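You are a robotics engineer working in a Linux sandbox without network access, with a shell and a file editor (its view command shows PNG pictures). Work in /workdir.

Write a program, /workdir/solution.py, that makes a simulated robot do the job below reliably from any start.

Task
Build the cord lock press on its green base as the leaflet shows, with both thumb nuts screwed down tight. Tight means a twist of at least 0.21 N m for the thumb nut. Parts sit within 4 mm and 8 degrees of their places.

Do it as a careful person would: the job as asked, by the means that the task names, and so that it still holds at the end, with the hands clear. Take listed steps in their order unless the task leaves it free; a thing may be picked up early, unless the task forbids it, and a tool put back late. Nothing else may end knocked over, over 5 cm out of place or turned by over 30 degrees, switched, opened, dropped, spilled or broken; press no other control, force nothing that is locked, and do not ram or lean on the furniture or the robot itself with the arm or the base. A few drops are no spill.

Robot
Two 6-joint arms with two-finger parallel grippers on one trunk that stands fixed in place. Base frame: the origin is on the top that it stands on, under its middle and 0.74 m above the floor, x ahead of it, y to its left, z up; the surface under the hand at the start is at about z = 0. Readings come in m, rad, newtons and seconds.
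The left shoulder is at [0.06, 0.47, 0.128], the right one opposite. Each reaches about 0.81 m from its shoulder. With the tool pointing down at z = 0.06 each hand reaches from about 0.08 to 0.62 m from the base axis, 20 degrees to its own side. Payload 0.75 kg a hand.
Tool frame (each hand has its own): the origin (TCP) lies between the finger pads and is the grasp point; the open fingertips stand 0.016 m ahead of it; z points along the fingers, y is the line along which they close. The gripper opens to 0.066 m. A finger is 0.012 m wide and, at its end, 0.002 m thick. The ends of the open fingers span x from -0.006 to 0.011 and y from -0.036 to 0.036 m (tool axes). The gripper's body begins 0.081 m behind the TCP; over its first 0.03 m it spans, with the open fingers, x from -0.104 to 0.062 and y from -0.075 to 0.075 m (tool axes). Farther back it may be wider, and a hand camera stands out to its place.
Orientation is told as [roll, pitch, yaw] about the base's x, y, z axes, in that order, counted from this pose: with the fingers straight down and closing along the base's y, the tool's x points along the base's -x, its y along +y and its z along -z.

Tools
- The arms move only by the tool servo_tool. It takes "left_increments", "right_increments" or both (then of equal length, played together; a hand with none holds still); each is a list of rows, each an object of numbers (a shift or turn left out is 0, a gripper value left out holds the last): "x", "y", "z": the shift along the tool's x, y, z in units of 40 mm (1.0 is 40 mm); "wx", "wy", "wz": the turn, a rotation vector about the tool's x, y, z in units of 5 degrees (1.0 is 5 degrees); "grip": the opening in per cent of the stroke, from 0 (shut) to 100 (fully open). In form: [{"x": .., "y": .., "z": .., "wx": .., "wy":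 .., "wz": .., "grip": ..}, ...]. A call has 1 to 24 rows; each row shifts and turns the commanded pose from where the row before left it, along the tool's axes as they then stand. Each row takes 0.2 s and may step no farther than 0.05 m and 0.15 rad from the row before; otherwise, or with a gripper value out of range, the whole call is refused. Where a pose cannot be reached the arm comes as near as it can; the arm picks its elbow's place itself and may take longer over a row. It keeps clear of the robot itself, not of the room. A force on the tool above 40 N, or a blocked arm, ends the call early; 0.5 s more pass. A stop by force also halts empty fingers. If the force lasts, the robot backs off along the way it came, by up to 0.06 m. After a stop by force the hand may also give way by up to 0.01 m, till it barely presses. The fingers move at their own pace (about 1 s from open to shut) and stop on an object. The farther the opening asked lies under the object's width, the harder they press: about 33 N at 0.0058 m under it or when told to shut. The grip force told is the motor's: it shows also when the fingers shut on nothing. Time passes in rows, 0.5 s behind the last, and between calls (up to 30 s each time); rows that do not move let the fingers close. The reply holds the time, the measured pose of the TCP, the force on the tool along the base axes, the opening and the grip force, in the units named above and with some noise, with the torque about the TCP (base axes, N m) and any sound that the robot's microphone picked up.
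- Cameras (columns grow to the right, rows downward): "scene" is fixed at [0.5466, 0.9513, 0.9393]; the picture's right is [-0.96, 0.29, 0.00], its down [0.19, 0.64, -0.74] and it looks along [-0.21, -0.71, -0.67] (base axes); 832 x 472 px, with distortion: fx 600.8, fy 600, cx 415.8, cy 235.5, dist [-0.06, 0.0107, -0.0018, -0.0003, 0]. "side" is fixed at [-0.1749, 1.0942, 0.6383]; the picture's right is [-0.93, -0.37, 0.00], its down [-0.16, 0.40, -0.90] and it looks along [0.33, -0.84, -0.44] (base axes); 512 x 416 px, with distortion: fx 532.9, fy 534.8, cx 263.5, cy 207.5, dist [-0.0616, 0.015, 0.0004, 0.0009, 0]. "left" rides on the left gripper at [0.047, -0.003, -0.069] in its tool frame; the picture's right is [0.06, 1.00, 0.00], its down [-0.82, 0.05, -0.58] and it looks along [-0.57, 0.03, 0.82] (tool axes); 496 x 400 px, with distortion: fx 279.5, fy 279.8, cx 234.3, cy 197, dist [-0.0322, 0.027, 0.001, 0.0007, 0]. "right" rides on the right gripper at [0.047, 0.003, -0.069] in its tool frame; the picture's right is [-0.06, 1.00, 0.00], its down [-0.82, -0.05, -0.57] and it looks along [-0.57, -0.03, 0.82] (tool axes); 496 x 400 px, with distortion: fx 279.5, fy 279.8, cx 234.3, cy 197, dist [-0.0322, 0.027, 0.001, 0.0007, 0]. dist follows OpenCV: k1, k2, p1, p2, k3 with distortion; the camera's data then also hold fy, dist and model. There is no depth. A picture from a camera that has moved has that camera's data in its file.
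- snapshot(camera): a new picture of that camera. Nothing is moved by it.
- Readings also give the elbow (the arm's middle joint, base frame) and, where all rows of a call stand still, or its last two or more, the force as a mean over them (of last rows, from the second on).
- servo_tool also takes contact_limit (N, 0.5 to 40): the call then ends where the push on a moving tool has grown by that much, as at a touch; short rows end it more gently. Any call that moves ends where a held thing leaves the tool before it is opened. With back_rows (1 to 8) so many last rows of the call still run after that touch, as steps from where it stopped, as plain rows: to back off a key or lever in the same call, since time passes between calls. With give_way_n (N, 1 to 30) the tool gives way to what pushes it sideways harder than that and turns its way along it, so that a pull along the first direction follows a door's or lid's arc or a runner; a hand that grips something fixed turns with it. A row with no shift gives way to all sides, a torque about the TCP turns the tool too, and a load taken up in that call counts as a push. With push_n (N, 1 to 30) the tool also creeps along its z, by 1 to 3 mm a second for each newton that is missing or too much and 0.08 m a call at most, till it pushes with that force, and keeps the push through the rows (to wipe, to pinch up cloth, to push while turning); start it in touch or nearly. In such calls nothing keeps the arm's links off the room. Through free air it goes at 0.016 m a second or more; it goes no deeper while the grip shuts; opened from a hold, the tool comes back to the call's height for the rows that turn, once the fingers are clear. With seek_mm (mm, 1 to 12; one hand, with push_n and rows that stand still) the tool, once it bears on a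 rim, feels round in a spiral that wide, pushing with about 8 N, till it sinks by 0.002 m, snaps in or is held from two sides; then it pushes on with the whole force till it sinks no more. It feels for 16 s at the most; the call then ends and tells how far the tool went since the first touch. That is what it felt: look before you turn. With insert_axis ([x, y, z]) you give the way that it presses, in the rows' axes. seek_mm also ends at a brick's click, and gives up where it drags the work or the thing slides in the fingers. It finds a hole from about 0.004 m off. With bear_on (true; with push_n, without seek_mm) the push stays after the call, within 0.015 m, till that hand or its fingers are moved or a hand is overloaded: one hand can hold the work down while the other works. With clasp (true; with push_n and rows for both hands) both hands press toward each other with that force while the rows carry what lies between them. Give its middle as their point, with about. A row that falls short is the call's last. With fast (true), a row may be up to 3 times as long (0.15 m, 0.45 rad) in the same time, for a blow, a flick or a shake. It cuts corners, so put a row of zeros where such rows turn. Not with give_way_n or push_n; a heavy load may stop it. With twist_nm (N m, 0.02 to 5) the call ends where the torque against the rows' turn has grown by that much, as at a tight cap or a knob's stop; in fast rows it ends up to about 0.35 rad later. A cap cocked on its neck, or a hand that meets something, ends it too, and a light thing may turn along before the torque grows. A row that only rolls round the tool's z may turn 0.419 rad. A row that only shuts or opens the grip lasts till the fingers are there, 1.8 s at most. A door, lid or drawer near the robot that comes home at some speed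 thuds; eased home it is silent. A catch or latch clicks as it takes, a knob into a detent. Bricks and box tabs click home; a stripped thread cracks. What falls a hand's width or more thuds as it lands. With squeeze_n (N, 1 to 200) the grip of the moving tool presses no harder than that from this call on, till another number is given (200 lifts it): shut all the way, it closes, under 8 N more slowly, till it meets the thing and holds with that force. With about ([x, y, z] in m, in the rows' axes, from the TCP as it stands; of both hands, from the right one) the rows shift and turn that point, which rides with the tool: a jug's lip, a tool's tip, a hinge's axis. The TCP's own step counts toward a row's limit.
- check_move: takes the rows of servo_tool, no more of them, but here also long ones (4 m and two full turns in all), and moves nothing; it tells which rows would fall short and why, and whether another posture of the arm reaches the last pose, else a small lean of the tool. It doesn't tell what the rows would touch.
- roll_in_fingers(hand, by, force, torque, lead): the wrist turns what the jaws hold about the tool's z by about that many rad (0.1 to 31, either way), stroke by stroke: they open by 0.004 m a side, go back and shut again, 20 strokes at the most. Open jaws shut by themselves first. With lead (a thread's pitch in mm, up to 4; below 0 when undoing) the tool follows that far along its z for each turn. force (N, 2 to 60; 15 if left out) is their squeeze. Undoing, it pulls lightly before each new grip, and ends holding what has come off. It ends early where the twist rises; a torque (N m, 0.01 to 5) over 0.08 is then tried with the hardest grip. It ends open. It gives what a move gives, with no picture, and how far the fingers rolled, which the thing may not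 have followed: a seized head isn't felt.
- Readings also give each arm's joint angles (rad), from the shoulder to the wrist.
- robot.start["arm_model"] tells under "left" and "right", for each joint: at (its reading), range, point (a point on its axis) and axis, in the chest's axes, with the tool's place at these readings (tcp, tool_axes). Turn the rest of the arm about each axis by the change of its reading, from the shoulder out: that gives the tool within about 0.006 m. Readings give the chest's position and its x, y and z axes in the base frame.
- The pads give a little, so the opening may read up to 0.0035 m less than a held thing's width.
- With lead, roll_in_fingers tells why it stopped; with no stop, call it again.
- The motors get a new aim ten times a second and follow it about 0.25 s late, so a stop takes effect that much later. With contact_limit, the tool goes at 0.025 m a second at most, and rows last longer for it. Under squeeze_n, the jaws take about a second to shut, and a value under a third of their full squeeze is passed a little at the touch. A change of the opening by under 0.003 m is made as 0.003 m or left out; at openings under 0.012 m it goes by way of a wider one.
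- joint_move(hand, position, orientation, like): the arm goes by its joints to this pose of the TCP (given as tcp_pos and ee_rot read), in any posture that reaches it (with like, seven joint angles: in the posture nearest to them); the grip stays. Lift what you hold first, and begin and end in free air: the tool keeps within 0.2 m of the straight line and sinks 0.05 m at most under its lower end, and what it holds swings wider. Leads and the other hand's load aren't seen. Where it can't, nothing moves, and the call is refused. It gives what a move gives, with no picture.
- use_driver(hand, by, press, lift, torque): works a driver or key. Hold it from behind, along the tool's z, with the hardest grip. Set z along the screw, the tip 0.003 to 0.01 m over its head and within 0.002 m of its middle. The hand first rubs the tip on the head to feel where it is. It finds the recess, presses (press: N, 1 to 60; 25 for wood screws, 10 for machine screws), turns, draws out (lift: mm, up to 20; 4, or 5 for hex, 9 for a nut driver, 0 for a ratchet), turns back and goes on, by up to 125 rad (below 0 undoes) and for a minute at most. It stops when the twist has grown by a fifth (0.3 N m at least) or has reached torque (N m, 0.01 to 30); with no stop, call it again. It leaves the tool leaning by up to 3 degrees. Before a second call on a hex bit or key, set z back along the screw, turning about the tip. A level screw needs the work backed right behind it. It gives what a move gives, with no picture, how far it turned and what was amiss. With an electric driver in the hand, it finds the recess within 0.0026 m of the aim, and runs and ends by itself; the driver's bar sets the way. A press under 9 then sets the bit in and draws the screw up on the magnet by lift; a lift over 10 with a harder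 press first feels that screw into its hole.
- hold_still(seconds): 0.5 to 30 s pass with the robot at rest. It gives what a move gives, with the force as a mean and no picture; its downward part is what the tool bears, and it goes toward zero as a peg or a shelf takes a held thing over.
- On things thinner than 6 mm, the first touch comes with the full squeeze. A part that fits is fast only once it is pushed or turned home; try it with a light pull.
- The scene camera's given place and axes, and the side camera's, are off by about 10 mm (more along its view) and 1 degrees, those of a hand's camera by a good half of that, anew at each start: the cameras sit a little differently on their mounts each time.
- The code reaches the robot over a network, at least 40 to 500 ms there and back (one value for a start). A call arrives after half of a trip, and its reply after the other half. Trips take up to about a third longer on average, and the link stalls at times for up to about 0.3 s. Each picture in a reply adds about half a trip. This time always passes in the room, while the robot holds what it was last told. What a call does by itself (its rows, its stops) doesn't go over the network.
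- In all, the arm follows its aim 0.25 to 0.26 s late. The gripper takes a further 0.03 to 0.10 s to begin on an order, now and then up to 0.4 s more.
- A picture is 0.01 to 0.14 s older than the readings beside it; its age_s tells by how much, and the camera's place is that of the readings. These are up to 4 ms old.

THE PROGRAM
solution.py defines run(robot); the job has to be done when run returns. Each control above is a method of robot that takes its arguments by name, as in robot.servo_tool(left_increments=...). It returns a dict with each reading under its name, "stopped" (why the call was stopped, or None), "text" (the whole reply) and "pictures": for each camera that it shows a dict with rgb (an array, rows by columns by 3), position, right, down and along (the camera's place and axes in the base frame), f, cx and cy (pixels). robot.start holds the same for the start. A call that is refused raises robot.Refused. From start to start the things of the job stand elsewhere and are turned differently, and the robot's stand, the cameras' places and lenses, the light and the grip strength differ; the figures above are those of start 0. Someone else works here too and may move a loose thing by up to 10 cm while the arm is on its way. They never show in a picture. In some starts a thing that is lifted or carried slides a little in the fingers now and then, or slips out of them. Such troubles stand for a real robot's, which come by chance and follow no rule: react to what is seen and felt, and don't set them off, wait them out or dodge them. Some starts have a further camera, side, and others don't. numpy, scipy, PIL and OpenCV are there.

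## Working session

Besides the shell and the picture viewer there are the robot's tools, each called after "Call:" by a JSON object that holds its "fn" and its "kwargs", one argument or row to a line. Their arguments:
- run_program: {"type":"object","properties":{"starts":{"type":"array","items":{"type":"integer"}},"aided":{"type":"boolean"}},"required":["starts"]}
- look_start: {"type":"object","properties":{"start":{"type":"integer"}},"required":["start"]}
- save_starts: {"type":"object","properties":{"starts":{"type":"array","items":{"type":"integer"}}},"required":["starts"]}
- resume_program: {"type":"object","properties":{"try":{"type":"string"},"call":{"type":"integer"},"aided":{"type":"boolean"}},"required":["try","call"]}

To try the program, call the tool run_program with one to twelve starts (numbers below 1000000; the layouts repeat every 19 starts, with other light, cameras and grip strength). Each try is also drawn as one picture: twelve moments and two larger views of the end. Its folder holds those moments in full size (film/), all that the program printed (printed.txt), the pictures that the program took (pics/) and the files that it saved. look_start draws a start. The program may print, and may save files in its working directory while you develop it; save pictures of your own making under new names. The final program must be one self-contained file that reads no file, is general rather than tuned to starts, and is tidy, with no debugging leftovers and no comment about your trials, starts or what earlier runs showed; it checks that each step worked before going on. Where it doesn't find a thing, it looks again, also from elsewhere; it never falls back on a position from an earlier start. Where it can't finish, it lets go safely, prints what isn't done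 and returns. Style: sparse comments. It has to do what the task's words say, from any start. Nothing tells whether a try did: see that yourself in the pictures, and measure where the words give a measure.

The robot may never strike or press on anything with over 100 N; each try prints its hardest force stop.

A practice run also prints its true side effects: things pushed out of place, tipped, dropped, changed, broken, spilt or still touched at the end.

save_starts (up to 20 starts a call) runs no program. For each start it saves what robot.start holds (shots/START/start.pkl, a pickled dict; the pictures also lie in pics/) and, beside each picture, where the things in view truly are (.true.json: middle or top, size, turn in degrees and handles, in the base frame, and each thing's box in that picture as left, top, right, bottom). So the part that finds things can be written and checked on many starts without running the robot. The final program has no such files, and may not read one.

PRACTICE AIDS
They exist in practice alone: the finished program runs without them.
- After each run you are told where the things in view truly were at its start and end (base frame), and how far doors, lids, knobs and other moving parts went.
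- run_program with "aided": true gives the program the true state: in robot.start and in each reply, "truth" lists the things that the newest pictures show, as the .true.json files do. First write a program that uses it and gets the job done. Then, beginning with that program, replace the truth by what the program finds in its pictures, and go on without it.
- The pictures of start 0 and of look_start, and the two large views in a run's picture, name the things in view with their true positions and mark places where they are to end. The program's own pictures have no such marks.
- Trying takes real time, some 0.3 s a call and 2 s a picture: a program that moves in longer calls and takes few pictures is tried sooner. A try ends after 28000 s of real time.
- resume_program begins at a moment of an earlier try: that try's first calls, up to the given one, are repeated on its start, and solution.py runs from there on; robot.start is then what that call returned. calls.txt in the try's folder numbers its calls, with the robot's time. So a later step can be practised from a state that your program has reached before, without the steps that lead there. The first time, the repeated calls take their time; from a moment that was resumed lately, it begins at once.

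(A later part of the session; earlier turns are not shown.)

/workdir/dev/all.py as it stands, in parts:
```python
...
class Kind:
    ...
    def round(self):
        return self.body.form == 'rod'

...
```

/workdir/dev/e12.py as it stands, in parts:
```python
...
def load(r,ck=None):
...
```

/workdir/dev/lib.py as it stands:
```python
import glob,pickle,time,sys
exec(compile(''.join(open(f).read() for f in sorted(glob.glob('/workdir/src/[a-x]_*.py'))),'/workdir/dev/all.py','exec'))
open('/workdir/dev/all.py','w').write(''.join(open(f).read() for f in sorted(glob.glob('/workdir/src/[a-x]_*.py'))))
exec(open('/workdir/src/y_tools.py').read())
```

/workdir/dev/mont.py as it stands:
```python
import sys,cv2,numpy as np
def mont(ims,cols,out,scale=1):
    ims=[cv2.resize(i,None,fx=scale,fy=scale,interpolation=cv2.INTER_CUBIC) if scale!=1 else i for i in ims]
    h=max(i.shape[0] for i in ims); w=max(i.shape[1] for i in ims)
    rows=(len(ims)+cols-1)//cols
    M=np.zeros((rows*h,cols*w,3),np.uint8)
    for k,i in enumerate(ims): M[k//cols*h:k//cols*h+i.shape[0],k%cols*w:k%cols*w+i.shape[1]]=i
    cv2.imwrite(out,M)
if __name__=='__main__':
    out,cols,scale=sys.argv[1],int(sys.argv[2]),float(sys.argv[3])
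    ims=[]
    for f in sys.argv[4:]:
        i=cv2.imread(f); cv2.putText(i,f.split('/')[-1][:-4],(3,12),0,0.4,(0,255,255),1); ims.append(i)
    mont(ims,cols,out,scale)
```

View /workdir/runs/021_start29/film.png

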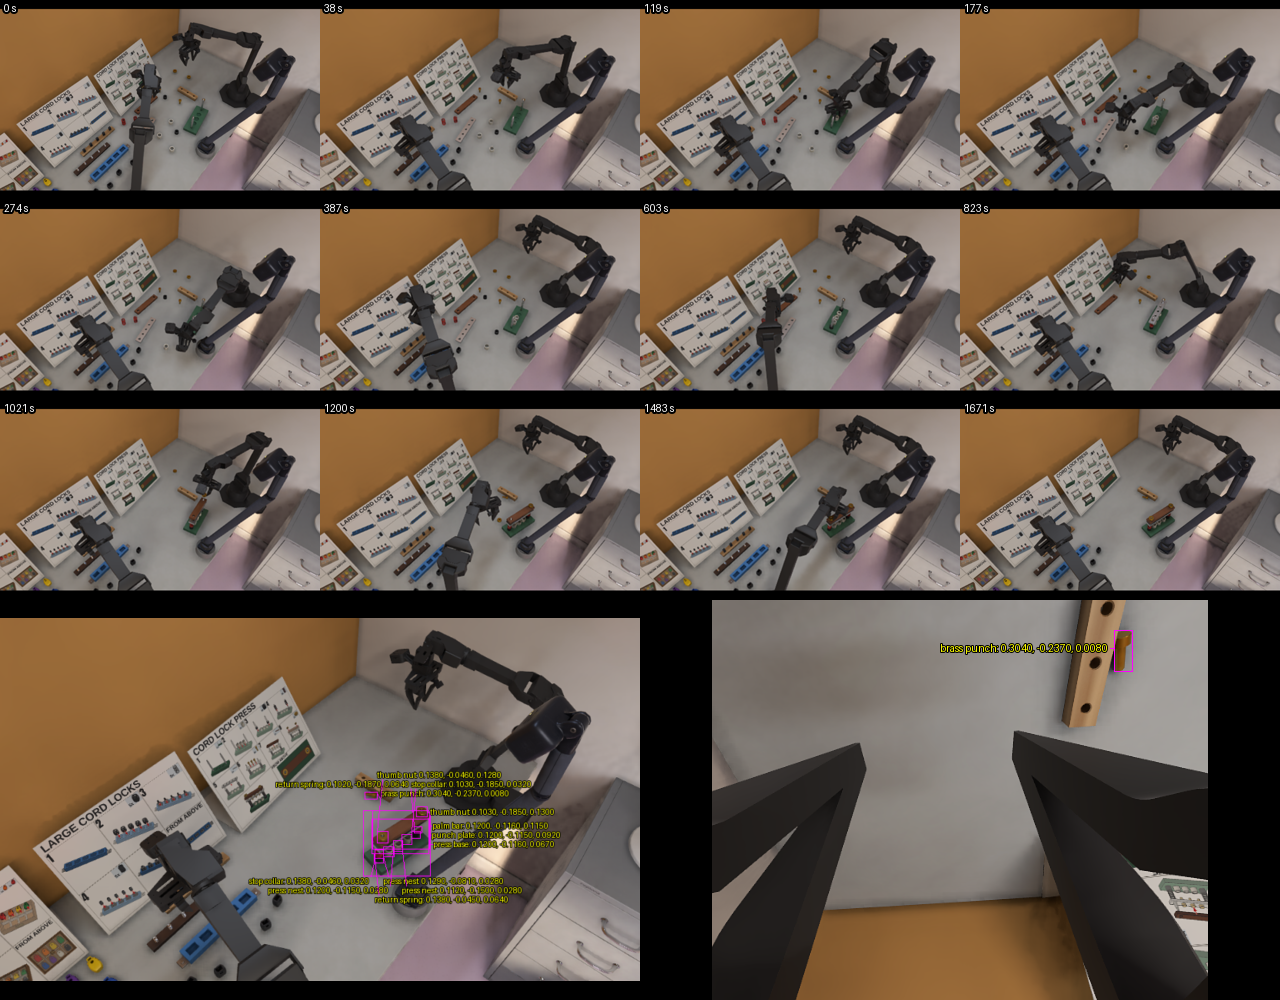

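```bash
cd /workdir && grep -v 'trim\|  at \|route' runs/021_start29/log.txt | awk -F'[][]' '$2>=430 && $2<=805' | cut -c1-200 | head -120
```

```text
[434] look spring=True [458.37 165.73  -0.49] T[0.463, 0.158, 0.023] 117.0 0 missing: []
[437] gripped 0.0208 32.9
[440] look spring=True hand [ 0.   -0.42 30.98] axis [  1.15   0.07 -57.28] missing: []
[440] spot [0.27 0.05] 0
[442] look spring=True hand [-1.58  0.43 31.41] axis [  3.39   0.04 -57.2 ] missing: ['base']
[451] look spring=True [266.1   50.05  -0.07] T[0.27, 0.045, 0.023] 86.0 0 missing: ['collar']
[451] CHECKPOINT t=698 real=1411 mem=265
[451] pick right spring [0.27 0.05] 0 0 0.0216
[455] look spring=True [266.72  51.33  -0.06] T[0.27, 0.045, 0.023] 86.0 0 missing: ['drawing on the leaflet']
[464] look spring=True [266.78  51.45  -0.11] T[0.27, 0.045, 0.023] 86.0 0 missing: []
[465] gripped 0.0208 32.6
[468] look spring=True hand [-0.15 -0.02 31.59] axis [ -0.31   0.24 -57.29] missing: []
[468] place 0.072 0.8704 -2.8798 0
[471] look base=True [ 145.54 -127.44    0.78] -79.1 T[0.148, -0.133, 0.067] -79.0 0 missing: []
[474] look spring=True hand [-0.36  0.05 31.55] axis [  0.01   0.36 -57.29] base=True [ 146.03 -127.06    0.78] -79.1 T[0.148, -0.133, 0.067] -79.0 0 missing: []
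[482] look spring=None hand [-0.36  0.04 31.58] axis [  0.01   0.36 -57.29] missing: []
[488] look spring=True [ 159.87 -198.05   40.82] T[0.162, -0.205, 0.065] -160.0 0 base=True [ 145.92 -126.76    0.78] -79.0 T[0.148, -0.133, 0.067] -79.0 0 missing: []
[488] SEATED spring [-0.63  0.13 -1.96  1.13 -7.87 -0.  ]
[488] CHECKPOINT t=750 real=1467 mem=265
[488] pick left plate [0.33 0.11] 0 20 0.034
[491] look plate=True [328.74 113.88   0.29] -77.9 T[0.334, 0.106, 0.006] 102.0 0 missing: []
[498] look plate=True [328.85 113.99   0.38] -77.9 T[0.334, 0.106, 0.006] 102.0 0 missing: []
[499] gripped 0.0337 32.7
[502] look plate=True hand [ 5.07  0.11 18.25] axis [-19.38   0.29 -53.92] missing: []
[502] place 0.0 1.0826 0.0 0
[504] look base=True [ 145.13 -127.56    0.75] -79.1 T[0.148, -0.133, 0.067] -79.0 0 missing: []
[506] look base=True [ 145.11 -126.93    0.75] -78.7 T[0.148, -0.133, 0.067] -79.0 0 missing: []
[510] look plate=True hand [ 5.24  0.07 17.95] axis [-19.5    0.43 -53.87] missing: []
[527] look plate=True hand [ 5.42  0.02 17.78] axis [-20.18   0.49 -53.62] missing: []
[531] look plate=True [ 145.7  -127.38   88.29] -78.9 T[0.148, -0.133, 0.092] 101.0 0 base=True [ 145.69 -127.77    0.74] -78.8 T[0.148, -0.133, 0.067] -79.0 0 missing: []
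[531] SEATED plate [-0.38  0.09  0.55  0.07 -6.68 -1.51]
[531] CHECKPOINT t=800 real=1532 mem=265
[531] pick right punch [ 0.46 -0.16] 0 0 0.0178
[535] look punch=True [ 461.55 -163.41   -0.05] T[0.463, -0.171, 0.019] -48.0 0 missing: []
[540] look punch=True [ 461.75 -163.44   -0.02] T[0.463, -0.171, 0.019] -48.0 0 missing: []
[541] gripped 0.0166 33.0
[544] look punch=True hand [-1.45 -0.1  46.29] axis [ -0.96  -0.03 -57.29] missing: []
[544] place 0.036 0.8219 -3.1416 0.003
[546] look base=True [ 146.15 -127.47    0.69] -79.0 T[0.148, -0.133, 0.067] -79.0 0 plate=True [ 145.72 -128.16   87.56] -78.9 T[0.148, -0.133, 0.092] 101.0 0 missing: []
[551] look punch=True hand [-0.55 -0.26 46.2 ] axis [ -2.69   0.32 -57.23] base=True [ 146.2  -128.44    0.7 ] -78.9 T[0.148, -0.133, 0.067] -79.0 0 plate=True [ 145.64 -128.26   87.37] -78.9 T[0.148,
[564] look punch=True hand [ 0.15 -0.23 46.54] axis [ -4.37   0.34 -57.13] missing: []
[568] look punch=True [ 152.69 -164.16   69.56] T[0.154, -0.17, 0.089] -126.0 0 base=True [ 146.28 -128.71    0.69] -79.0 T[0.148, -0.133, 0.067] -79.0 0 missing: []
[568] SEATED punch [-0.03  0.48 -1.14 -6.96  5.62  0.  ]
[568] CHECKPOINT t=850 real=1596 mem=265
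[568] pick right punch [ 0.3  -0.17] 0 0 0.0178
[570] look punch=True [ 300.66 -170.87    0.21] T[0.303, -0.177, 0.019] -11.0 0 missing: ['collar', 'spring', 'plate']
[575] look punch=True [ 300.84 -170.95    0.2 ] T[0.303, -0.177, 0.019] -11.0 0 missing: []
[576] gripped 0.0166 32.6
[579] look punch=True hand [ 0.99  0.08 46.33] axis [  0.29   0.31 -57.29] missing: ['nest', 'plate']
[579] place -0.036 0.8386 0.2618 0.003
[583] look base=True [ 146.45 -127.38    0.69] -78.8 T[0.148, -0.133, 0.067] -79.0 0 plate=True [ 146.07 -127.86   87.89] -78.9 T[0.148, -0.134, 0.092] 101.0 0 missing: ['collar']
[587] look punch=True hand [ 0.77 -0.01 46.9 ] axis [  0.23   0.36 -57.29] base=True [ 145.97 -127.      0.69] -78.9 T[0.148, -0.133, 0.067] -79.0 0 plate=True [ 145.54 -127.65   87.86] -78.9 T[0.148,
[605] look punch=True hand [-8.36  0.41 38.87] axis [ -8.43  -1.14 -56.66] missing: []
[609] look punch=True [139.   -91.57  69.93] T[0.142, -0.109, 0.104] 152.0 76 base=True [ 146.29 -126.62    0.69] -78.8 T[0.148, -0.133, 0.067] -79.0 0 missing: ['nest']
[609] SEATED punch [ 0.11 -0.37 -0.76  3.96  1.71  0.  ]
[609] CHECKPOINT t=905 real=1686 mem=265
[609] pick right punch [ 0.19 -0.27] 0 10 0.0178
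[611] look punch=True [ 191.36 -270.12    0.41] T[0.192, -0.276, 0.019] -92.0 0 missing: ['nut']
[620] look punch=True [ 191.17 -269.68    0.4 ] T[0.192, -0.276, 0.019] -92.0 0 missing: []
[621] gripped 0.0164 33.6
[624] look punch=True hand [-4.67  0.09 47.02] axis [ 10.26  -0.2  -56.37] missing: []
[624] place 0.0 0.769 2.618 0.003
[626] look base=True [ 146.48 -127.48    0.7 ] -78.8 T[0.148, -0.133, 0.067] -79.0 0 plate=True [ 145.95 -127.44   87.86] -78.9 T[0.148, -0.133, 0.092] 101.0 0 missing: []
[629] look punch=True hand [-4.66  0.07 48.05] axis [  8.85  -0.17 -56.61] base=True [ 145.9  -127.03    0.7 ] -78.8 T[0.148, -0.133, 0.067] -79.0 0 plate=True [ 145.51 -126.96   87.82] -78.9 T[0.148,
[641] look punch=True hand [-4.3   0.03 48.01] axis [  8.79  -0.21 -56.62] missing: []
[645] look punch=True [ 146.04 -127.2    70.63] T[0.148, -0.133, 0.089] -34.0 0 base=True [ 146.04 -127.02    0.71] -78.9 T[0.148, -0.133, 0.067] -79.0 0 missing: ['punch']
[645] SEATED punch [-0.18 -0.05 -0.08  0.26 -0.8   0.  ]
[645] CHECKPOINT t=948 real=1763 mem=265
[645] pick right bar [ 0.46 -0.03] 0 10 0.034
[647] look bar=True [455.99 -26.57  -0.02] -90.4 T[0.459, -0.034, 0.007] -91.0 0 missing: ['drawing on the leaflet']
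[652] look bar=True [456.16 -26.45  -0.03] -90.5 T[0.459, -0.034, 0.007] -91.0 0 missing: []
[653] gripped 0.033 33.5
[656] look bar=True hand [ 2.03 -0.05 18.65] axis [ 10.62  -0.11 -56.3 ] missing: []
[656] place 0.0 1.0738 0.0 0
[658] look base=True [ 146.31 -127.77    0.7 ] -79.0 T[0.148, -0.133, 0.067] -79.0 0 missing: ['punch']
[660] look base=True [ 146.16 -127.77    0.7 ] -79.1 T[0.148, -0.133, 0.067] -79.0 0 missing: ['punch']
[665] look bar=True hand [ 2.48  0.04 18.33] axis [ 10.58  -0.32 -56.31] missing: []
[677] look bar=True hand [ 2.24  0.23 18.05] axis [  8.66  -0.28 -56.64] missing: []
[681] look bar=True [ 146.49 -126.84  106.95] -78.0 T[0.149, -0.133, 0.121] -80.0 7 base=True [ 146.75 -127.19    0.7 ] -79.0 T[0.148, -0.133, 0.067] -79.0 0 missing: []
[681] SEATED bar [-0.39 -0.19 -1.75  4.96 18.8  17.14]
[681] CHECKPOINT t=991 real=1826 mem=265
[681] pick right nut [ 0.39 -0.4 ] 0 0 0.0272
[683] look nut=True [ 393.4  -398.29   -0.48] T[0.395, -0.404, 0.007] 34.0 0 missing: []
[690] look nut=True [ 393.22 -397.33   -0.48] T[0.395, -0.404, 0.007] 34.0 0 missing: []
[691] gripped 0.0267 32.9
[694] look nut=True hand [ 0.13  0.02 19.62] axis [  0.13   0.33 -57.29] missing: []
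[694] place 0.072 1.2015 -3.1416 0
[697] look base=True [ 146.1  -127.29    0.7 ] -79.0 T[0.148, -0.133, 0.067] -79.0 0 missing: ['collar']
[702] look nut=True hand [ 0.46 -0.07 20.33] axis [ -2.43   0.21 -57.24] base=True [ 146.36 -127.05    0.71] -79.3 T[0.148, -0.133, 0.067] -79.0 0 missing: []
[717] look nut=True [ 160.18 -198.26  129.79] T[0.161, -0.204, 0.136] 166.0 0 missing: []
[722] stroke 4.8 0.1306 0.0564 0.1291
[725] look nut=True [ 160.29 -198.3   128.76] T[0.161, -0.204, 0.135] -104.0 0 missing: []
[731] stroke 4.8 0.129 0.0626 0.1281
[734] look nut=True [ 160.43 -198.29  127.81] T[0.161, -0.204, 0.134] -18.0 0 missing: []
[738] stroke 4.8 0.0943 0.0581 0.1271
[741] look nut=True [ 160.5  -198.45  126.9 ] T[0.161, -0.204, 0.133] 75.0 0 missing: []
[747] stroke 4.8 0.1147 0.0925 0.1262
[750] look nut=True [ 160.26 -198.52  125.82] T[0.161, -0.204, 0.132] 161.0 0 missing: []
[756] stroke 4.8 0.077 0.0532 0.1251
[759] look nut=True [ 160.2  -198.36  124.79] T[0.161, -0.204, 0.131] -106.0 0 missing: []
[764] stroke 4.8 0.0987 0.0529 0.1241
[767] look nut=True [ 160.2  -198.47  123.68] T[0.161, -0.204, 0.13] -21.0 0 missing: []
[770] CHECKPOINT t=1127 real=2040 mem=265
[770] pick right nut [ 0.51 -0.38] 0 0 0.0272
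[773] look nut=True [ 505.41 -383.09   -0.63] T[0.506, -0.391, 0.007] 63.0 0 missing: []
[778] look nut=True [ 504.93 -382.93   -0.62] T[0.506, -0.391, 0.007] 63.0 0 missing: []
[779] gripped 0.0269 33.1
[782] look nut=True hand [-0.85  0.11 20.02] axis [  0.2    0.04 -57.3 ] missing: []
[782] place -0.072 1.1975 0.2618 0
[784] look base=True [ 146.16 -127.62    0.69] -79.1 T[0.148, -0.133, 0.067] -79.0 0 missing: []
[787] look nut=True hand [-0.83 -0.01 20.56] axis [  0.64   0.26 -57.29] base=True [ 146.26 -126.79    0.69] -79.1 T[0.148, -0.133, 0.067] -79.0 0 missing: ['bar']
[802] look nut=False [132.65 -56.09 129.69] T[0.156, -0.05, 0.144] 118.0 10 missing: ['nut', 'base', 'bar']
[802] TROUBLE the nut is not between the fingers
```

```bash
cd /workdir && awk -F'[][]' '$2>=583 && $2<=609' runs/021_start29/log.txt | cut -c1-170; R=runs/021_start29/ov; python dev/mont.py /tmp/m.png 2 1.0 $R/0583.jpg $R/0587.jpg $R/0605.jpg $R/0609.jpg
```

```text
[583] look base=True [ 146.45 -127.38    0.69] -78.8 T[0.148, -0.133, 0.067] -79.0 0 plate=True [ 146.07 -127.86   87.89] -78.9 T[0.148, -0.134, 0.092] 101.0 0 missing: [
[583] route right 3 0.0
[586]   trim n=1 [ 0.31 -1.54  8.13]
[587] look punch=True hand [ 0.77 -0.01 46.9 ] axis [  0.23   0.36 -57.29] base=True [ 145.97 -127.      0.69] -78.9 T[0.148, -0.133, 0.067] -79.0 0 plate=True [ 145.54 -
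[595]   trim n=7 [ 1.87 -0.31 12.34]
[599]   at [ 2.7  -2.07  2.21] F [1.6, -1.8, 18.6] lag [12.91 23.55 22.57  7.49  2.58 -0.33]
[602]   at [ 0.58 -0.21  2.26] F [2.0, -4.7, 21.9] lag [17.66 39.08 30.61 11.33  4.13 -1.45]
[603]   at [ 0.11 -3.89 -5.9 ] F [3.7, -9.2, 17.2] lag [18.58 28.45 18.66 14.28 -2.97  6.14]
[604]   at [ 1.34 -4.92 -6.28] F [2.1, -10.8, 2.6] lag [ 24.33   0.54  -6.19  14.27 -11.88   7.66]
[605] look punch=True hand [-8.36  0.41 38.87] axis [ -8.43  -1.14 -56.66] missing: []
[609] look punch=True [139.   -91.57  69.93] T[0.142, -0.109, 0.104] 152.0 76 base=True [ 146.29 -126.62    0.69] -78.8 T[0.148, -0.133, 0.067] -79.0 0 missing: ['nest']
[609] SEATED punch [ 0.11 -0.37 -0.76  3.96  1.71  0.  ]
[609] CHECKPOINT t=905 real=1686 mem=265
[609] pick right punch [ 0.19 -0.27] 0 10 0.0178
[609] route right 3 0.0
```

View /tmp/m.png

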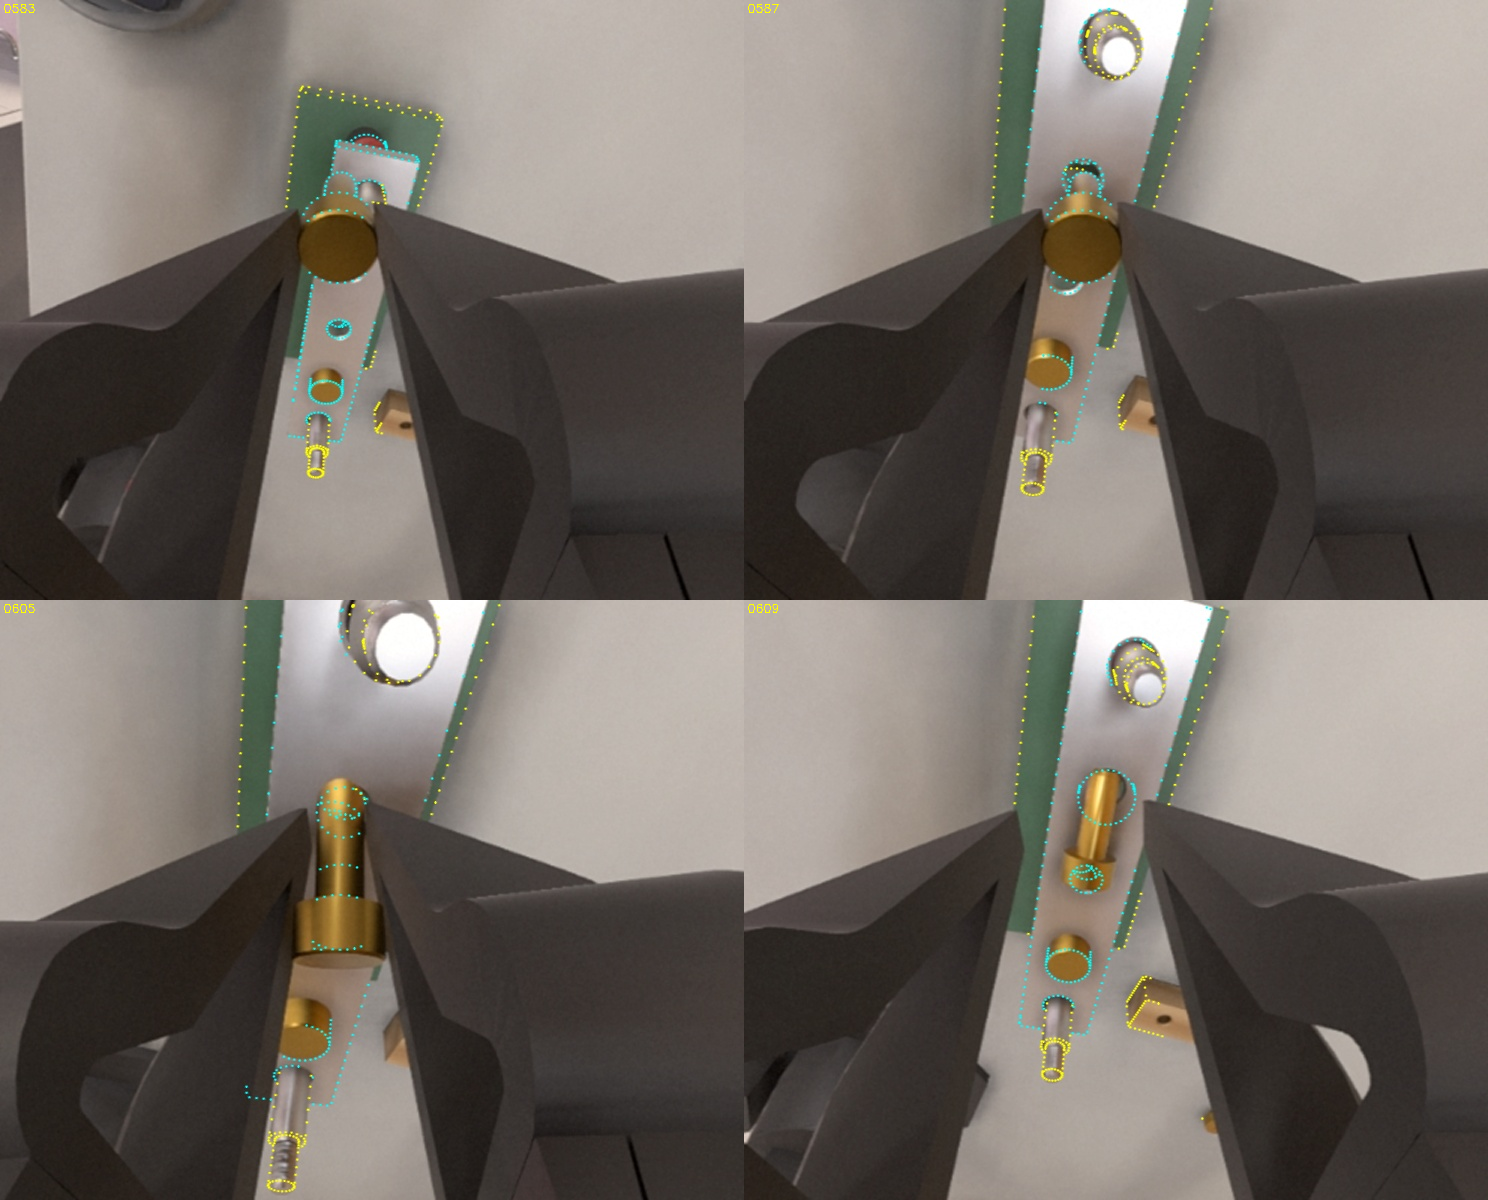

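```bash
cd /workdir && grep -h 'SEATED punch' -B1 runs/021_start33/log.txt | grep look | cut -c1-120; echo; awk -F'[][]' '$2>=615 && $2<=740' runs/021_start31/log.txt | grep -v 'trim\|route' | cut -c1-210; echo; awk -F'[][]' '$2>=655 && $2<=678' runs/021_start30/log.txt | cut -c1-170; echo;  awk -F'[][]' '$2>=700 && $2<=721 || $2>=930 && $2<=955' runs/021_start32/log.txt | cut -c1-170
```

```text
[406] look punch=True [ 298.58 -166.93   72.5 ] T[0.299, -0.163, 0.089] -63.0 0 base=True [ 299.19 -131.78    0.44] -90.
[449] look punch=True [299.19 -92.4   69.2 ] T[0.299, -0.09, 0.089] 170.0 0 base=True [ 298.57 -128.65    0.44] -91.0 T[
[485] look punch=True [ 298.79 -129.91   71.27] T[0.299, -0.127, 0.089] 139.0 0 base=True [ 298.79 -129.97    0.44] -90.

[617] CHECKPOINT t=929 real=1814 mem=237
[617] pick right nut [ 0.44 -0.2 ] 0 0 0.0272
[619] look nut=True [ 444.41 -200.24   -0.06] T[0.451, -0.198, 0.007] -78.0 0 missing: []
[624] look nut=True [ 444.41 -200.78   -0.05] T[0.451, -0.198, 0.007] -78.0 0 missing: []
[625] gripped 0.0263 31.5
[627] TROUBLE the right arm stopped in row 6 (right hand): the held thing left the tool; the commanded pose is now the measured one
[676] base [np.float64(0.89), np.float64(0.87), np.float64(0.56)]
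[676] review nut 0.8955 114.1113
[676] review empty nut 0.1215 -244.4071
[678] look missing: ['drawing on the leaflet', 'plate', 'punch', 'spring']
[681] look missing: []
[683] look missing: ['drawing on the leaflet']
[685] look missing: ['plate', 'spring']
[685] FOUND nut 0.81 0.0 [ 449.51 -155.41    7.01] rest 2 [ 0. -0. -1.] ([0.456, -0.153, 0.007], 64.0, 180)
[685] survey 17 clutter 1328
[685] CHECKPOINT t=1075 real=1986 mem=283
[685] pick right nut [ 0.45 -0.16] 2 145 0.0272
[688] look nut=True [ 450.31 -155.65   14.07] T[0.456, -0.153, 0.007] 64.0 180 missing: []
[693] look nut=True [ 449.93 -155.59   14.07] T[0.456, -0.153, 0.007] 64.0 180 missing: []
[698] gripped 0.0266 32.2
[701] look nut=True hand [ 5.72 -0.28  6.38] axis [-31.65  -0.07  47.76] missing: []
[701] spot [ 0.44 -0.21] 1
[704] look nut=True hand [ 6.27 -0.18  5.69] axis [-31.03   0.05  48.17] missing: ['drawing on the leaflet', 'spring']
[708]   at [-1.34  0.31 -0.48] F [-2.5, -1.6, 1.5] lag [  6.59  19.84   7.61   6.01  -3.54 -13.53]
[712]   at [-0.3   1.09  0.61] F [-2.9, -0.4, 11.4] lag [  4.62  36.45   8.19 -26.39 -10.12   6.51]
[716] look nut=True [ 435.73 -205.93   13.65] T[0.441, -0.196, 0.013] 0.0 90 missing: ['drawing on the leaflet']
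[716] CHECKPOINT t=1141 real=2050 mem=283
[716] pick right nut [ 0.44 -0.21] 1 55 0.0272
[718] look nut=True [ 436.15 -205.46   13.64] T[0.441, -0.196, 0.013] 0.0 90 missing: []
[724] look nut=True [ 435.94 -205.29   13.62] T[0.441, -0.196, 0.013] 0.0 90 missing: []
[730] gripped 0.0269 32.2
[733] look nut=True hand [12.05  0.28 17.17] axis [-48.61  -0.36 -30.33] missing: []
[733] TROUBLE there is no room to put the nut down
[738] TROUBLE there is no room to put the nut down
[739] TROUBLE there is no room to put the nut down
[739] TROUBLE there is no room to put the nut down
[739] TROUBLE there is no room to put the nut down
[739] TROUBLE there is no room to put the nut down
[739] Traceback (most recent call last):
[739] END 13 [False, False] troubles 7 t=1182 real=2091 cpu=199

[657] look nut=True [367.71 -40.9  124.87] T[0.366, -0.036, 0.133] -53.0 0 missing: []
[661]   trim n=3 [0.57 4.12 5.1 ]
[664] stroke 4.8 0.111 0.0704 0.1245
[667] look nut=True [367.31 -40.48 124.11] T[0.366, -0.036, 0.132] 33.0 0 missing: []
[671]   trim n=3 [ 1.53 -0.56  2.75]
[674] stroke 4.8 0.1442 0.1081 0.1237
[677] look nut=False [367.35 -40.44 123.16] T[0.356, -0.034, 0.131] 120.0 0 missing: ['nut', 'base', 'bar', 'nest', 'nest', 'plate', 'nest']
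[677] TROUBLE the nut is not between the fingers

[701] stroke 4.8 0.0856 0.0376 0.1248
[704] look nut=True [338.17 -52.6  124.75] T[0.341, -0.052, 0.132] 169.0 0 missing: []
[706]   trim n=2 [0.36 1.32 4.01]
[708] stroke 4.8 0.1029 0.0198 0.1245
[711] look nut=True [337.06 -53.05 123.56] T[0.341, -0.052, 0.131] -107.0 0 missing: []
[714]   trim n=3 [0.72 0.09 3.13]
[717] stroke 4.8 0.0983 0.0692 0.1234
[720] look nut=False [337.08 -52.81 122.62] T[0.334, -0.052, 0.13] -10.0 0 missing: ['nut', 'base', 'nest', 'bar', 'spring', 'nest', 'nest', 'plate']
[720] TROUBLE the nut is not between the fingers
[933] look nut=True [331.05 -51.47 121.13] T[0.334, -0.051, 0.129] -50.0 0 missing: []
[937]   trim n=3 [1.02 3.44 2.47]
[939] twist 0.2296 0.027 0.024
[940] twist 0.2176 0.027 0.0239
[941] twist 0.2269 0.027 0.019
[942] twist 0.1611 0.027 0.015
[943] twist 0.096 0.027 0.0163
[944] twist 0.0786 0.0265 0.0183
[945] twist 0.0643 0.0262 0.0189
[946] twist 0.1483 0.026 0.018
[947] twist 0.2134 0.0258 0.0193
[948] twist 0.2037 0.026 0.0191
[949] twist 0.3073 0.026 0.025
[950] twist 0.2954 0.0262 0.0278
[951] twist 0.2761 0.0264 0.0241
[952] twist 0.1851 0.0265 0.0199
[953] twist 0.017 0.0226 0.017
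[954] TROUBLE the fingers do not hold the nut
```

```bash
cd /workdir && cat > dev/calls.py <<'EOF'
import sys,pickle,numpy as np
np.set_printoptions(precision=1,suppress=True,linewidth=200)
run,a,b=sys.argv[1],int(sys.argv[2]),int(sys.argv[3])
d=pickle.load(open(f'/workdir/runs/{run}/rec.pkl','rb'))
for n,(name,kw,r) in enumerate(d['log'],1):
    if a<=n<=b:
        if name=='snapshot': print(n,'snap',[(t['name'][-4:],t['centre'],t['yaw']) for t in r.get('truth',[]) if t['name']=='press base']); continue
        s='left' if 'left_increments' in kw else 'right'; rows=kw[s+'_increments']
        tot=np.array([sum(x[k] for x in rows)*f for k,f in zip(('x','y','z','wx','wy','wz'),(40,40,40,5,5,5))])
        print(n,s[0],len(rows),tot,rows[0].get('grip') and round(rows[0]['grip']),'tcp',np.array(r[s+'_tcp_pos'])*1e3,'q',np.round(np.delete(r[s+'_joint angles'],2)*1e3).astype(int),'F',r[s+'_contact_force'],'w',r[s+'_width'],r['stopped'] or '')
EOF
python dev/calls.py 021_start30 657 677; echo; python dev/calls.py 021_start32 711 720; echo; python dev/calls.py 021_start29 584 604
```

```text
657 snap [('base', [0.355, -0.107, 0.067], -99.0)]
658 r 1 [-0.5  2.5 -0.  -0.7 -0.1 -0.3] None tcp [364.1 -35.  145.4] q [  951   649   874    28  1606 -2412] F [4.1, 5.7, 2.3] w 0.0417 
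659 r 1 [-1.2 -0.6 -0.   0.2 -0.3  1.1] None tcp [362.5 -35.2 144.8] q [  951   649   878    33  1609 -2400] F [5.0, 6.2, 1.7] w 0.0417 
660 r 1 [ 2.5 -0.4 -0.   0.1  0.7  0. ] None tcp [363.1 -35.  144.3] q [  951   648   880    31  1604 -2398] F [-0.3, -0.5, -0.1] w 0.0417 
661 r 1 [ 1.5 -1.3 -6.6  0.4  0.5 -0.6] None tcp [363.7 -34.8 150. ] q [  951   648   860    28  1618 -2398] F [-4.3, -7.4, -2.4] w 0.0417 
662 r 1 [0. 0. 0. 0. 0. 0.] 0.0 tcp [364.9 -33.6 150.3] q [  951   648   860    26  1611 -2398] F [-6.7, -9.3, -1.4] w 0.0258 
663 r 24 [  0.    0.    0.    0.    0.  137.4] None tcp [362.3 -36.  149.9] q [ 951  651  857   30 1632  -14] F [-8.4, -12.1, 0.3] w 0.0258 
664 r 24 [  0.    0.    0.    0.    0.  137.4] None tcp [362.7 -32.2 149.5] q [ 955  653  857   30 1616 2375] F [4.3, 5.3, 1.3] w 0.0258 
665 r 1 [0. 0. 0. 0. 0. 0.] 62 tcp [363.5 -31.9 147.2] q [ 955  653  864   28 1606 2388] F [6.1, 8.3, 2.1] w 0.041 
666 r 13 [   0.    0.    0.    0.    0. -275.] None tcp [363.  -32.9 148.6] q [  955   651   860    28  1614 -2400] F [-1.5, -2.8, -2.2] w 0.041 
667 snap [('base', [0.355, -0.107, 0.067], -99.0)]
668 r 2 [ 0.2  5.3  9.7 -0.4 -1.1  0.6] None tcp [364.2 -36.  137.9] q [  948   653   894    31  1592 -2410] F [6.0, 10.2, 2.7] w 0.041 
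669 r 2 [ -3.3  -5.7 -21.5   1.4   1.4   0.3] None tcp [363.2 -36.6 148.7] q [  948   648   867    35  1621 -2402] F [0.7, -1.0, -4.4] w 0.041 
670 r 1 [-0.9  0.2  7.9 -0.5  0.  -0.1] None tcp [364.  -33.2 148. ] q [  951   648   869    31  1604 -2400] F [8.6, 11.2, 2.9] w 0.041 
671 r 1 [-3.1  1.3  2.4 -0.4 -0.9  0. ] None tcp [361.2 -34.4 144.8] q [  955   648   880    31  1606 -2396] F [9.1, 11.3, 2.7] w 0.041 
672 r 1 [0. 0. 0. 0. 0. 0.] 0.0 tcp [360.  -35.  144.8] q [  955   646   883    35  1611 -2396] F [3.9, 4.5, 0.8] w 0.0269 
673 r 24 [  0.   0.   0.   0.   0. 137.] None tcp [355.8 -30.3 144.6] q [ 965  642  892   35 1593   -9] F [9.1, 13.2, 0.4] w 0.0269 
674 r 24 [  0.   0.   0.   0.   0. 137.] None tcp [354.2 -35.7 144.3] q [ 962  641  894   37 1620 2384] F [2.5, 4.6, 0.7] w 0.027 
675 r 1 [0. 0. 0. 0. 0. 0.] 62 tcp [355.3 -35.4 144.3] q [ 962  641  894   33 1614 2386] F [0.3, 1.9, -1.1] w 0.041 
676 r 13 [   0.    0.    0.    0.    0. -275.] None tcp [356.1 -35.2 144.5] q [  960   639   895    33  1609 -2395] F [-2.1, -2.9, -3.1] w 0.041 
677 snap [('base', [0.35, -0.106, 0.067], -95.0)]

711 snap [('base', [0.345, -0.123, 0.067], -86.0)]
712 r 1 [ 0.9 -0.8 -0.  -0.1  0.6  0.8] None tcp [339.  -47.9 144. ] q [  998   518  1105   -28  1487 -2403] F [-1.4, -2.8, -1.9] w 0.041 
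713 r 1 [-1.8 -2.6 -0.1  0.4 -0.2  0.1] None tcp [338.9 -46.3 144.2] q [  998   518  1105   -24  1482 -2403] F [2.5, 3.6, 0.6] w 0.041 
714 r 1 [-2.4  0.2 -0.  -0.4 -0.4  0. ] None tcp [337.9 -45.7 144.1] q [ 1000   518  1105   -24  1482 -2400] F [4.5, 5.1, 1.6] w 0.041 
715 r 1 [0. 0. 0. 0. 0. 0.] 0.0 tcp [336.  -45.4 143.5] q [ 1004   517  1108   -23  1482 -2400] F [1.3, 2.2, -0.2] w 0.0265 
716 r 24 [  0.    0.    0.    0.    0.  136.8] None tcp [332.8 -42.1 143.3] q [1011  520 1103  -17 1484  -12] F [4.1, 7.7, -0.2] w 0.026 
717 r 24 [  0.    0.    0.    0.    0.  136.8] None tcp [331.6 -48.  142.7] q [1007  518 1108  -19 1504 2375] F [-3.9, -5.4, 0.4] w 0.0262 
718 r 1 [0. 0. 0. 0. 0. 0.] 62 tcp [332.1 -46.2 142.8] q [1007  518 1107  -16 1497 2379] F [-1.2, -2.3, -2.8] w 0.0411 
719 r 13 [   0.    0.    0.    0.    0. -275.] None tcp [333.7 -45.4 143.5] q [ 1007   518  1107   -21  1489 -2405] F [-1.2, -0.7, -1.5] w 0.0411 
720 snap [('base', [0.342, -0.123, 0.067], -83.0)]

584 r 9 [-57.9  -2.7  32.    0.2  -0.3  -0.8] None tcp [149.6 -91.7 171.5] q [1382   99 1639  -87 1386 2450] F [0.1, 2.2, 1.8] w 0.0166 
585 r 4 [-1.5 -2.8 19.9  0.6 -1.   0.3] None tcp [148.5 -95.4 151.8] q [1384  106 1696  -87 1332 2454] F [-0.2, 0.9, 2.5] w 0.0166 
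586 r 1 [ 1.6  3.8 -6.2 -0.3  0.1 -0.3] None tcp [150.2 -95.1 152. ] q [1381  117 1682  -89 1349 2452] F [-2.3, -6.2, -3.7] w 0.0166 
587 snap [('base', [0.148, -0.133, 0.067], -79.0)]
588 r 1 [-0.2 -4.7 -2.3 -0.6  0.7  0. ] None tcp [150.8 -94.5 151.9] q [1379  115 1686  -91 1340 2450] F [1.2, 6.5, 0.4] w 0.0166 
589 r 1 [ 0.5 -3.2 -0.1  0.6 -0.1  0. ] None tcp [148.5 -94.6 151. ] q [1386  113 1689  -91 1339 2457] F [2.3, 7.4, -0.7] w 0.0166 
590 r 1 [-1.1  3.3  0.3 -0.1  0.4 -0.1] None tcp [147.1 -94.7 150.9] q [1386  113 1689  -84 1340 2456] F [-0.2, 5.9, 0.0] w 0.0166 
591 r 1 [-1.4  2.4  0.1 -0.4 -0.2 -0.1] None tcp [148.3 -94.9 151.2] q [1384  113 1689  -86 1340 2454] F [0.3, 5.5, -0.2] w 0.0166 
592 r 1 [-0.2  0.9 -0.  -0.2 -0.1  0.5] None tcp [150.1 -94.3 151.2] q [1384  112 1691  -94 1332 2454] F [0.5, 7.1, 0.6] w 0.0166 
593 r 1 [-0.4 -2.4 -0.   0.7 -0.1  0.1] None tcp [148.6 -96.2 151.5] q [1382  112 1691  -89 1344 2454] F [-0.4, 2.9, -0.8] w 0.0166 
594 r 1 [ 2.4  1.6 -0.  -0.5  0.7  0. ] None tcp [148.6 -95.7 151.6] q [1382  112 1691  -87 1340 2454] F [0.0, -1.3, -2.6] w 0.0166 
595 r 1 [ 0.8  0.6 -0.  -0.2  0.2  0. ] None tcp [149.4 -92.8 151.8] q [1382  112 1691  -89 1326 2457] F [0.2, 2.1, -1.2] w 0.0166 
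596 r 2 [-0.  -2.3 15.5  1.2 -1.2 -0.9] None tcp [149.  -91.1 147.3] q [1382  122 1693  -86 1316 2454] F [-0.3, 1.2, 11.1] w 0.0166 
597 r 2 [-3.1 -1.9  4.7  0.2 -0.7 -0.2] None tcp [148.9 -91.3 147.2] q [1382  117 1700  -86 1307 2454] F [0.0, 4.0, 15.4] w 0.0166 
598 r 2 [-3.2 -3.2  4.1  0.9 -1.  -0.1] None tcp [150.6 -95.8 145.6] q [1379  115 1707  -91 1318 2454] F [1.6, 2.4, 14.7] w 0.0166 
599 r 1 [ 5.3 -2.8  1.7  0.1  0.5 -0.5] None tcp [151.4 -96.6 144.8] q [1377  113 1710  -93 1316 2450] F [1.6, -1.8, 18.6] w 0.0166 
600 r 3 [ 3.9 -2.  10.5  0.2  0.2  0.2] None tcp [150.2 -94.4 139. ] q [1379  120 1723  -89 1290 2454] F [1.9, -3.5, 22.3] w 0.0166 
601 r 2 [ 0.9 -1.6  4.6  0.3 -0.3 -0.3] None tcp [149.4 -93.6 137.6] q [1382  122 1726  -89 1283 2456] F [0.7, -6.9, 22.3] w 0.0166 
602 r 1 [-1.3 -1.9  1.2  0.6 -0.5 -0.7] None tcp [149.4 -94.8 136.4] q [1382  124 1726  -89 1288 2450] F [2.0, -4.7, 21.9] w 0.0166 
603 r 3 [ 2.  -0.2  9.2 -0.1  0.5  0.5] None tcp [148.7 -98.3 119.7] q [1381  143 1759  -89 1258 2452] F [3.7, -9.2, 17.2] w 0.0137 
604 r 1 [  6.1   5.5 -14.6  -2.    2.3   0.1] None tcp [150.  -99.  116.5] q [1377  150 1763  -89 1257 2452] F [2.1, -10.8, 2.6] w 0.0127 
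```

```bash
cd /workdir && head -30 runs/021_start28/log.txt | grep -v route | cut -c1-200; grep -h '^\[[0-9]*\] base\|fingers' runs/021_start28/log.txt | cut -c1-120; grep -h fingers runs/021_start*/log.txt | grep -v TROUBLE| cut -c1-60 | tr '\n' ' '; cat dev/e16.py; cat dev/surveys.txt
```

```text
[21] fingers 972 [0.13 0.5 ]
[42] fingers 915 [0.16 0.63]
[42] base [0.0, np.float64(0.78), np.float64(0.58)]
[42] base [np.float64(0.83), np.float64(0.83), np.float64(0.53)]
[42] kept punch 0.72
[42] kept nut 0.51
[42] kept plate 0.71
[42] kept bar 0.5
[21] fingers 972 [0.13 0.5 ]
[42] fingers 915 [0.16 0.63]
[42] base [0.0, np.float64(0.78), np.float64(0.58)]
[42] base [np.float64(0.83), np.float64(0.83), np.float64(0.53)]
[157] base [np.float64(0.74), np.float64(0.73), np.float64(0.46)]
[201] TROUBLE the nest is not between the fingers
[249] base [np.float64(0.78), np.float64(0.78), np.float64(0.51)]
[353] base [np.float64(0.75), np.float64(0.75), np.float64(0.44)]
[417] TROUBLE the nest is not between the fingers
[465] base [np.float64(0.72), np.float64(0.7), np.float64(0.47)]
[528] TROUBLE the nest is not between the fingers
[576] base [np.float64(0.68), np.float64(0.68), np.float64(0.5)]
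[633] TROUBLE the nest is not between the fingers
[680] base [np.float64(0.83), np.float64(0.84), np.float64(0.48)]
[21] fingers 853 [0.3 0.9] [42] fingers 984 [0.14 0.9 ] [21] fingers 965 [0.13 0.46] [42] fingers 1018 [0.15 0.87] [21] fingers 972 [0.13 0.5 ] [42] fingers 915 [0.16 0.63] [21] fingers 937 [0.11 0.57] [42] fingers 946 [0.08 0.36] [21] fingers 930 [0.1  0.34] [42] fingers 960 [0.08 0.23] [21] fingers 991 [0.13 0.5 ] [42] fingers 974 [0.13 0.47] [21] fingers 977 [0.13 0.45] [42] fingers 925 [0.11 0.44] [21] fingers 986 [0.1  0.34] [42] fingers 944 [0.09 0.33] from lib import *
def first(r):
    V,truth=load_views(f'/workdir/runs/{r}/rec.pkl'); V=V[:20]
    class R: start=pickle.load(open(f'/workdir/runs/{r}/rec.pkl','rb'))['start']
    job=Job(R)
    for i,side in enumerate(SIDES): job.world.mount[side]=fit_fingers(V[10*i:10*i+10],nominal_mount(side))
    job.tour=lambda:V; job.tours=1; job.uncalibrated=set(); truth={}
    for v in V:
        for t in v.truth or []:
            if t['name'] in NAMES: truth[(t['name'],*np.round(t['centre'],2))]=t
    return job,V,list(truth.values())
def report(job,V,truth):
    w=job.world; err=[]; miss=[]
    for t in truth:
        k=NAMES[t['name']]; c=[(middle_of(k,th.local)[:2]-t['centre'][:2],th) for th in job.all_of(k)]
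        if c and min(norm(e) for e,_ in c)<.03: err.append(min((e for e,_ in c),key=norm))
        else: miss.append(k.name)
    err=np.array(err)*1e3; rates=[rate(w,V,th)[0] for th in w.things]
    q=[]
    for side in SIDES:
        M=[m for v in V if v.side==side for th in w.things for m in [w.match(th,v)] if m]; q.append(sum(m.edge_score*m.length for m in M)/sum(m.length for m in M))
    return f"q={np.array(q)} n={len(w.things)} err mean {err.mean(0)} rms {np.sqrt((norm(err-err.mean(0))**2).mean()):.1f} rate {np.mean(rates):.2f} min {min(rates):.2f} clutter {len(job.clutter)} {miss} {[(t.local[:3,3]*1e3,np.arccos(t.local[2,2])//DEG) for t in job.all_of(DRAWING)]}"
if __name__=='__main__':
    for r in sys.argv[1:]:
        job,V,truth=first(r); t0=time.time(); DBG.clear(); job.survey(); print(r,report(job,V,truth),'%.0fs'%(time.time()-t0),flush=True)
        if len(sys.argv)==2:
            print({s:job.world.offsets[s]/DEG for s in SIDES},[a for a in DBG if a[0]=='base']); mont([show(job.world,v,1) for v in V],4,'v.png')
016_start0 016_start1 016_start3 016_start5 016_start6 016_start7 017_start10 017_start11 017_start12 017_start13 017_start14 017_start15 018_start16 018_start17 018_start18 018_start21 020_start19 020_start20 020_start22 020_start23 020_start24 020_start25
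```

```bash
cd /workdir/dev && export OMP_NUM_THREADS=1 && cat lib.py && python e16.py 021_start28 && cp v.png /tmp/v28.png
```

```text
import glob,pickle,time,sys
exec(compile(''.join(open(f).read() for f in sorted(glob.glob('/workdir/src/[a-x]_*.py'))),'/workdir/dev/all.py','exec'))
open('/workdir/dev/all.py','w').write(''.join(open(f).read() for f in sorted(glob.glob('/workdir/src/[a-x]_*.py'))))
exec(open('/workdir/src/y_tools.py').read())
021_start28 q=[0.85 0.39] n=10 err mean [-22.06 -13.74] rms 6.3 rate 0.82 min 0.63 clutter 1801 ['base', 'nest', 'punch', 'nest', 'punch', 'punch', 'collar', 'collar', 'spring', 'plate', 'bar', 'nut', 'nut', 'holder'] [] 65s
{'left': array([ 4.92,  0.19, -0.47, -1.99, -0.16,  1.71]), 'right': array([-0.83, -2.49,  1.21,  1.  ,  3.03,  2.2 ])} [('base', [0.0, np.float64(0.78), np.float64(0.58)]), ('base', [np.float64(0.83), np.float64(0.83), np.float64(0.53)])]
```

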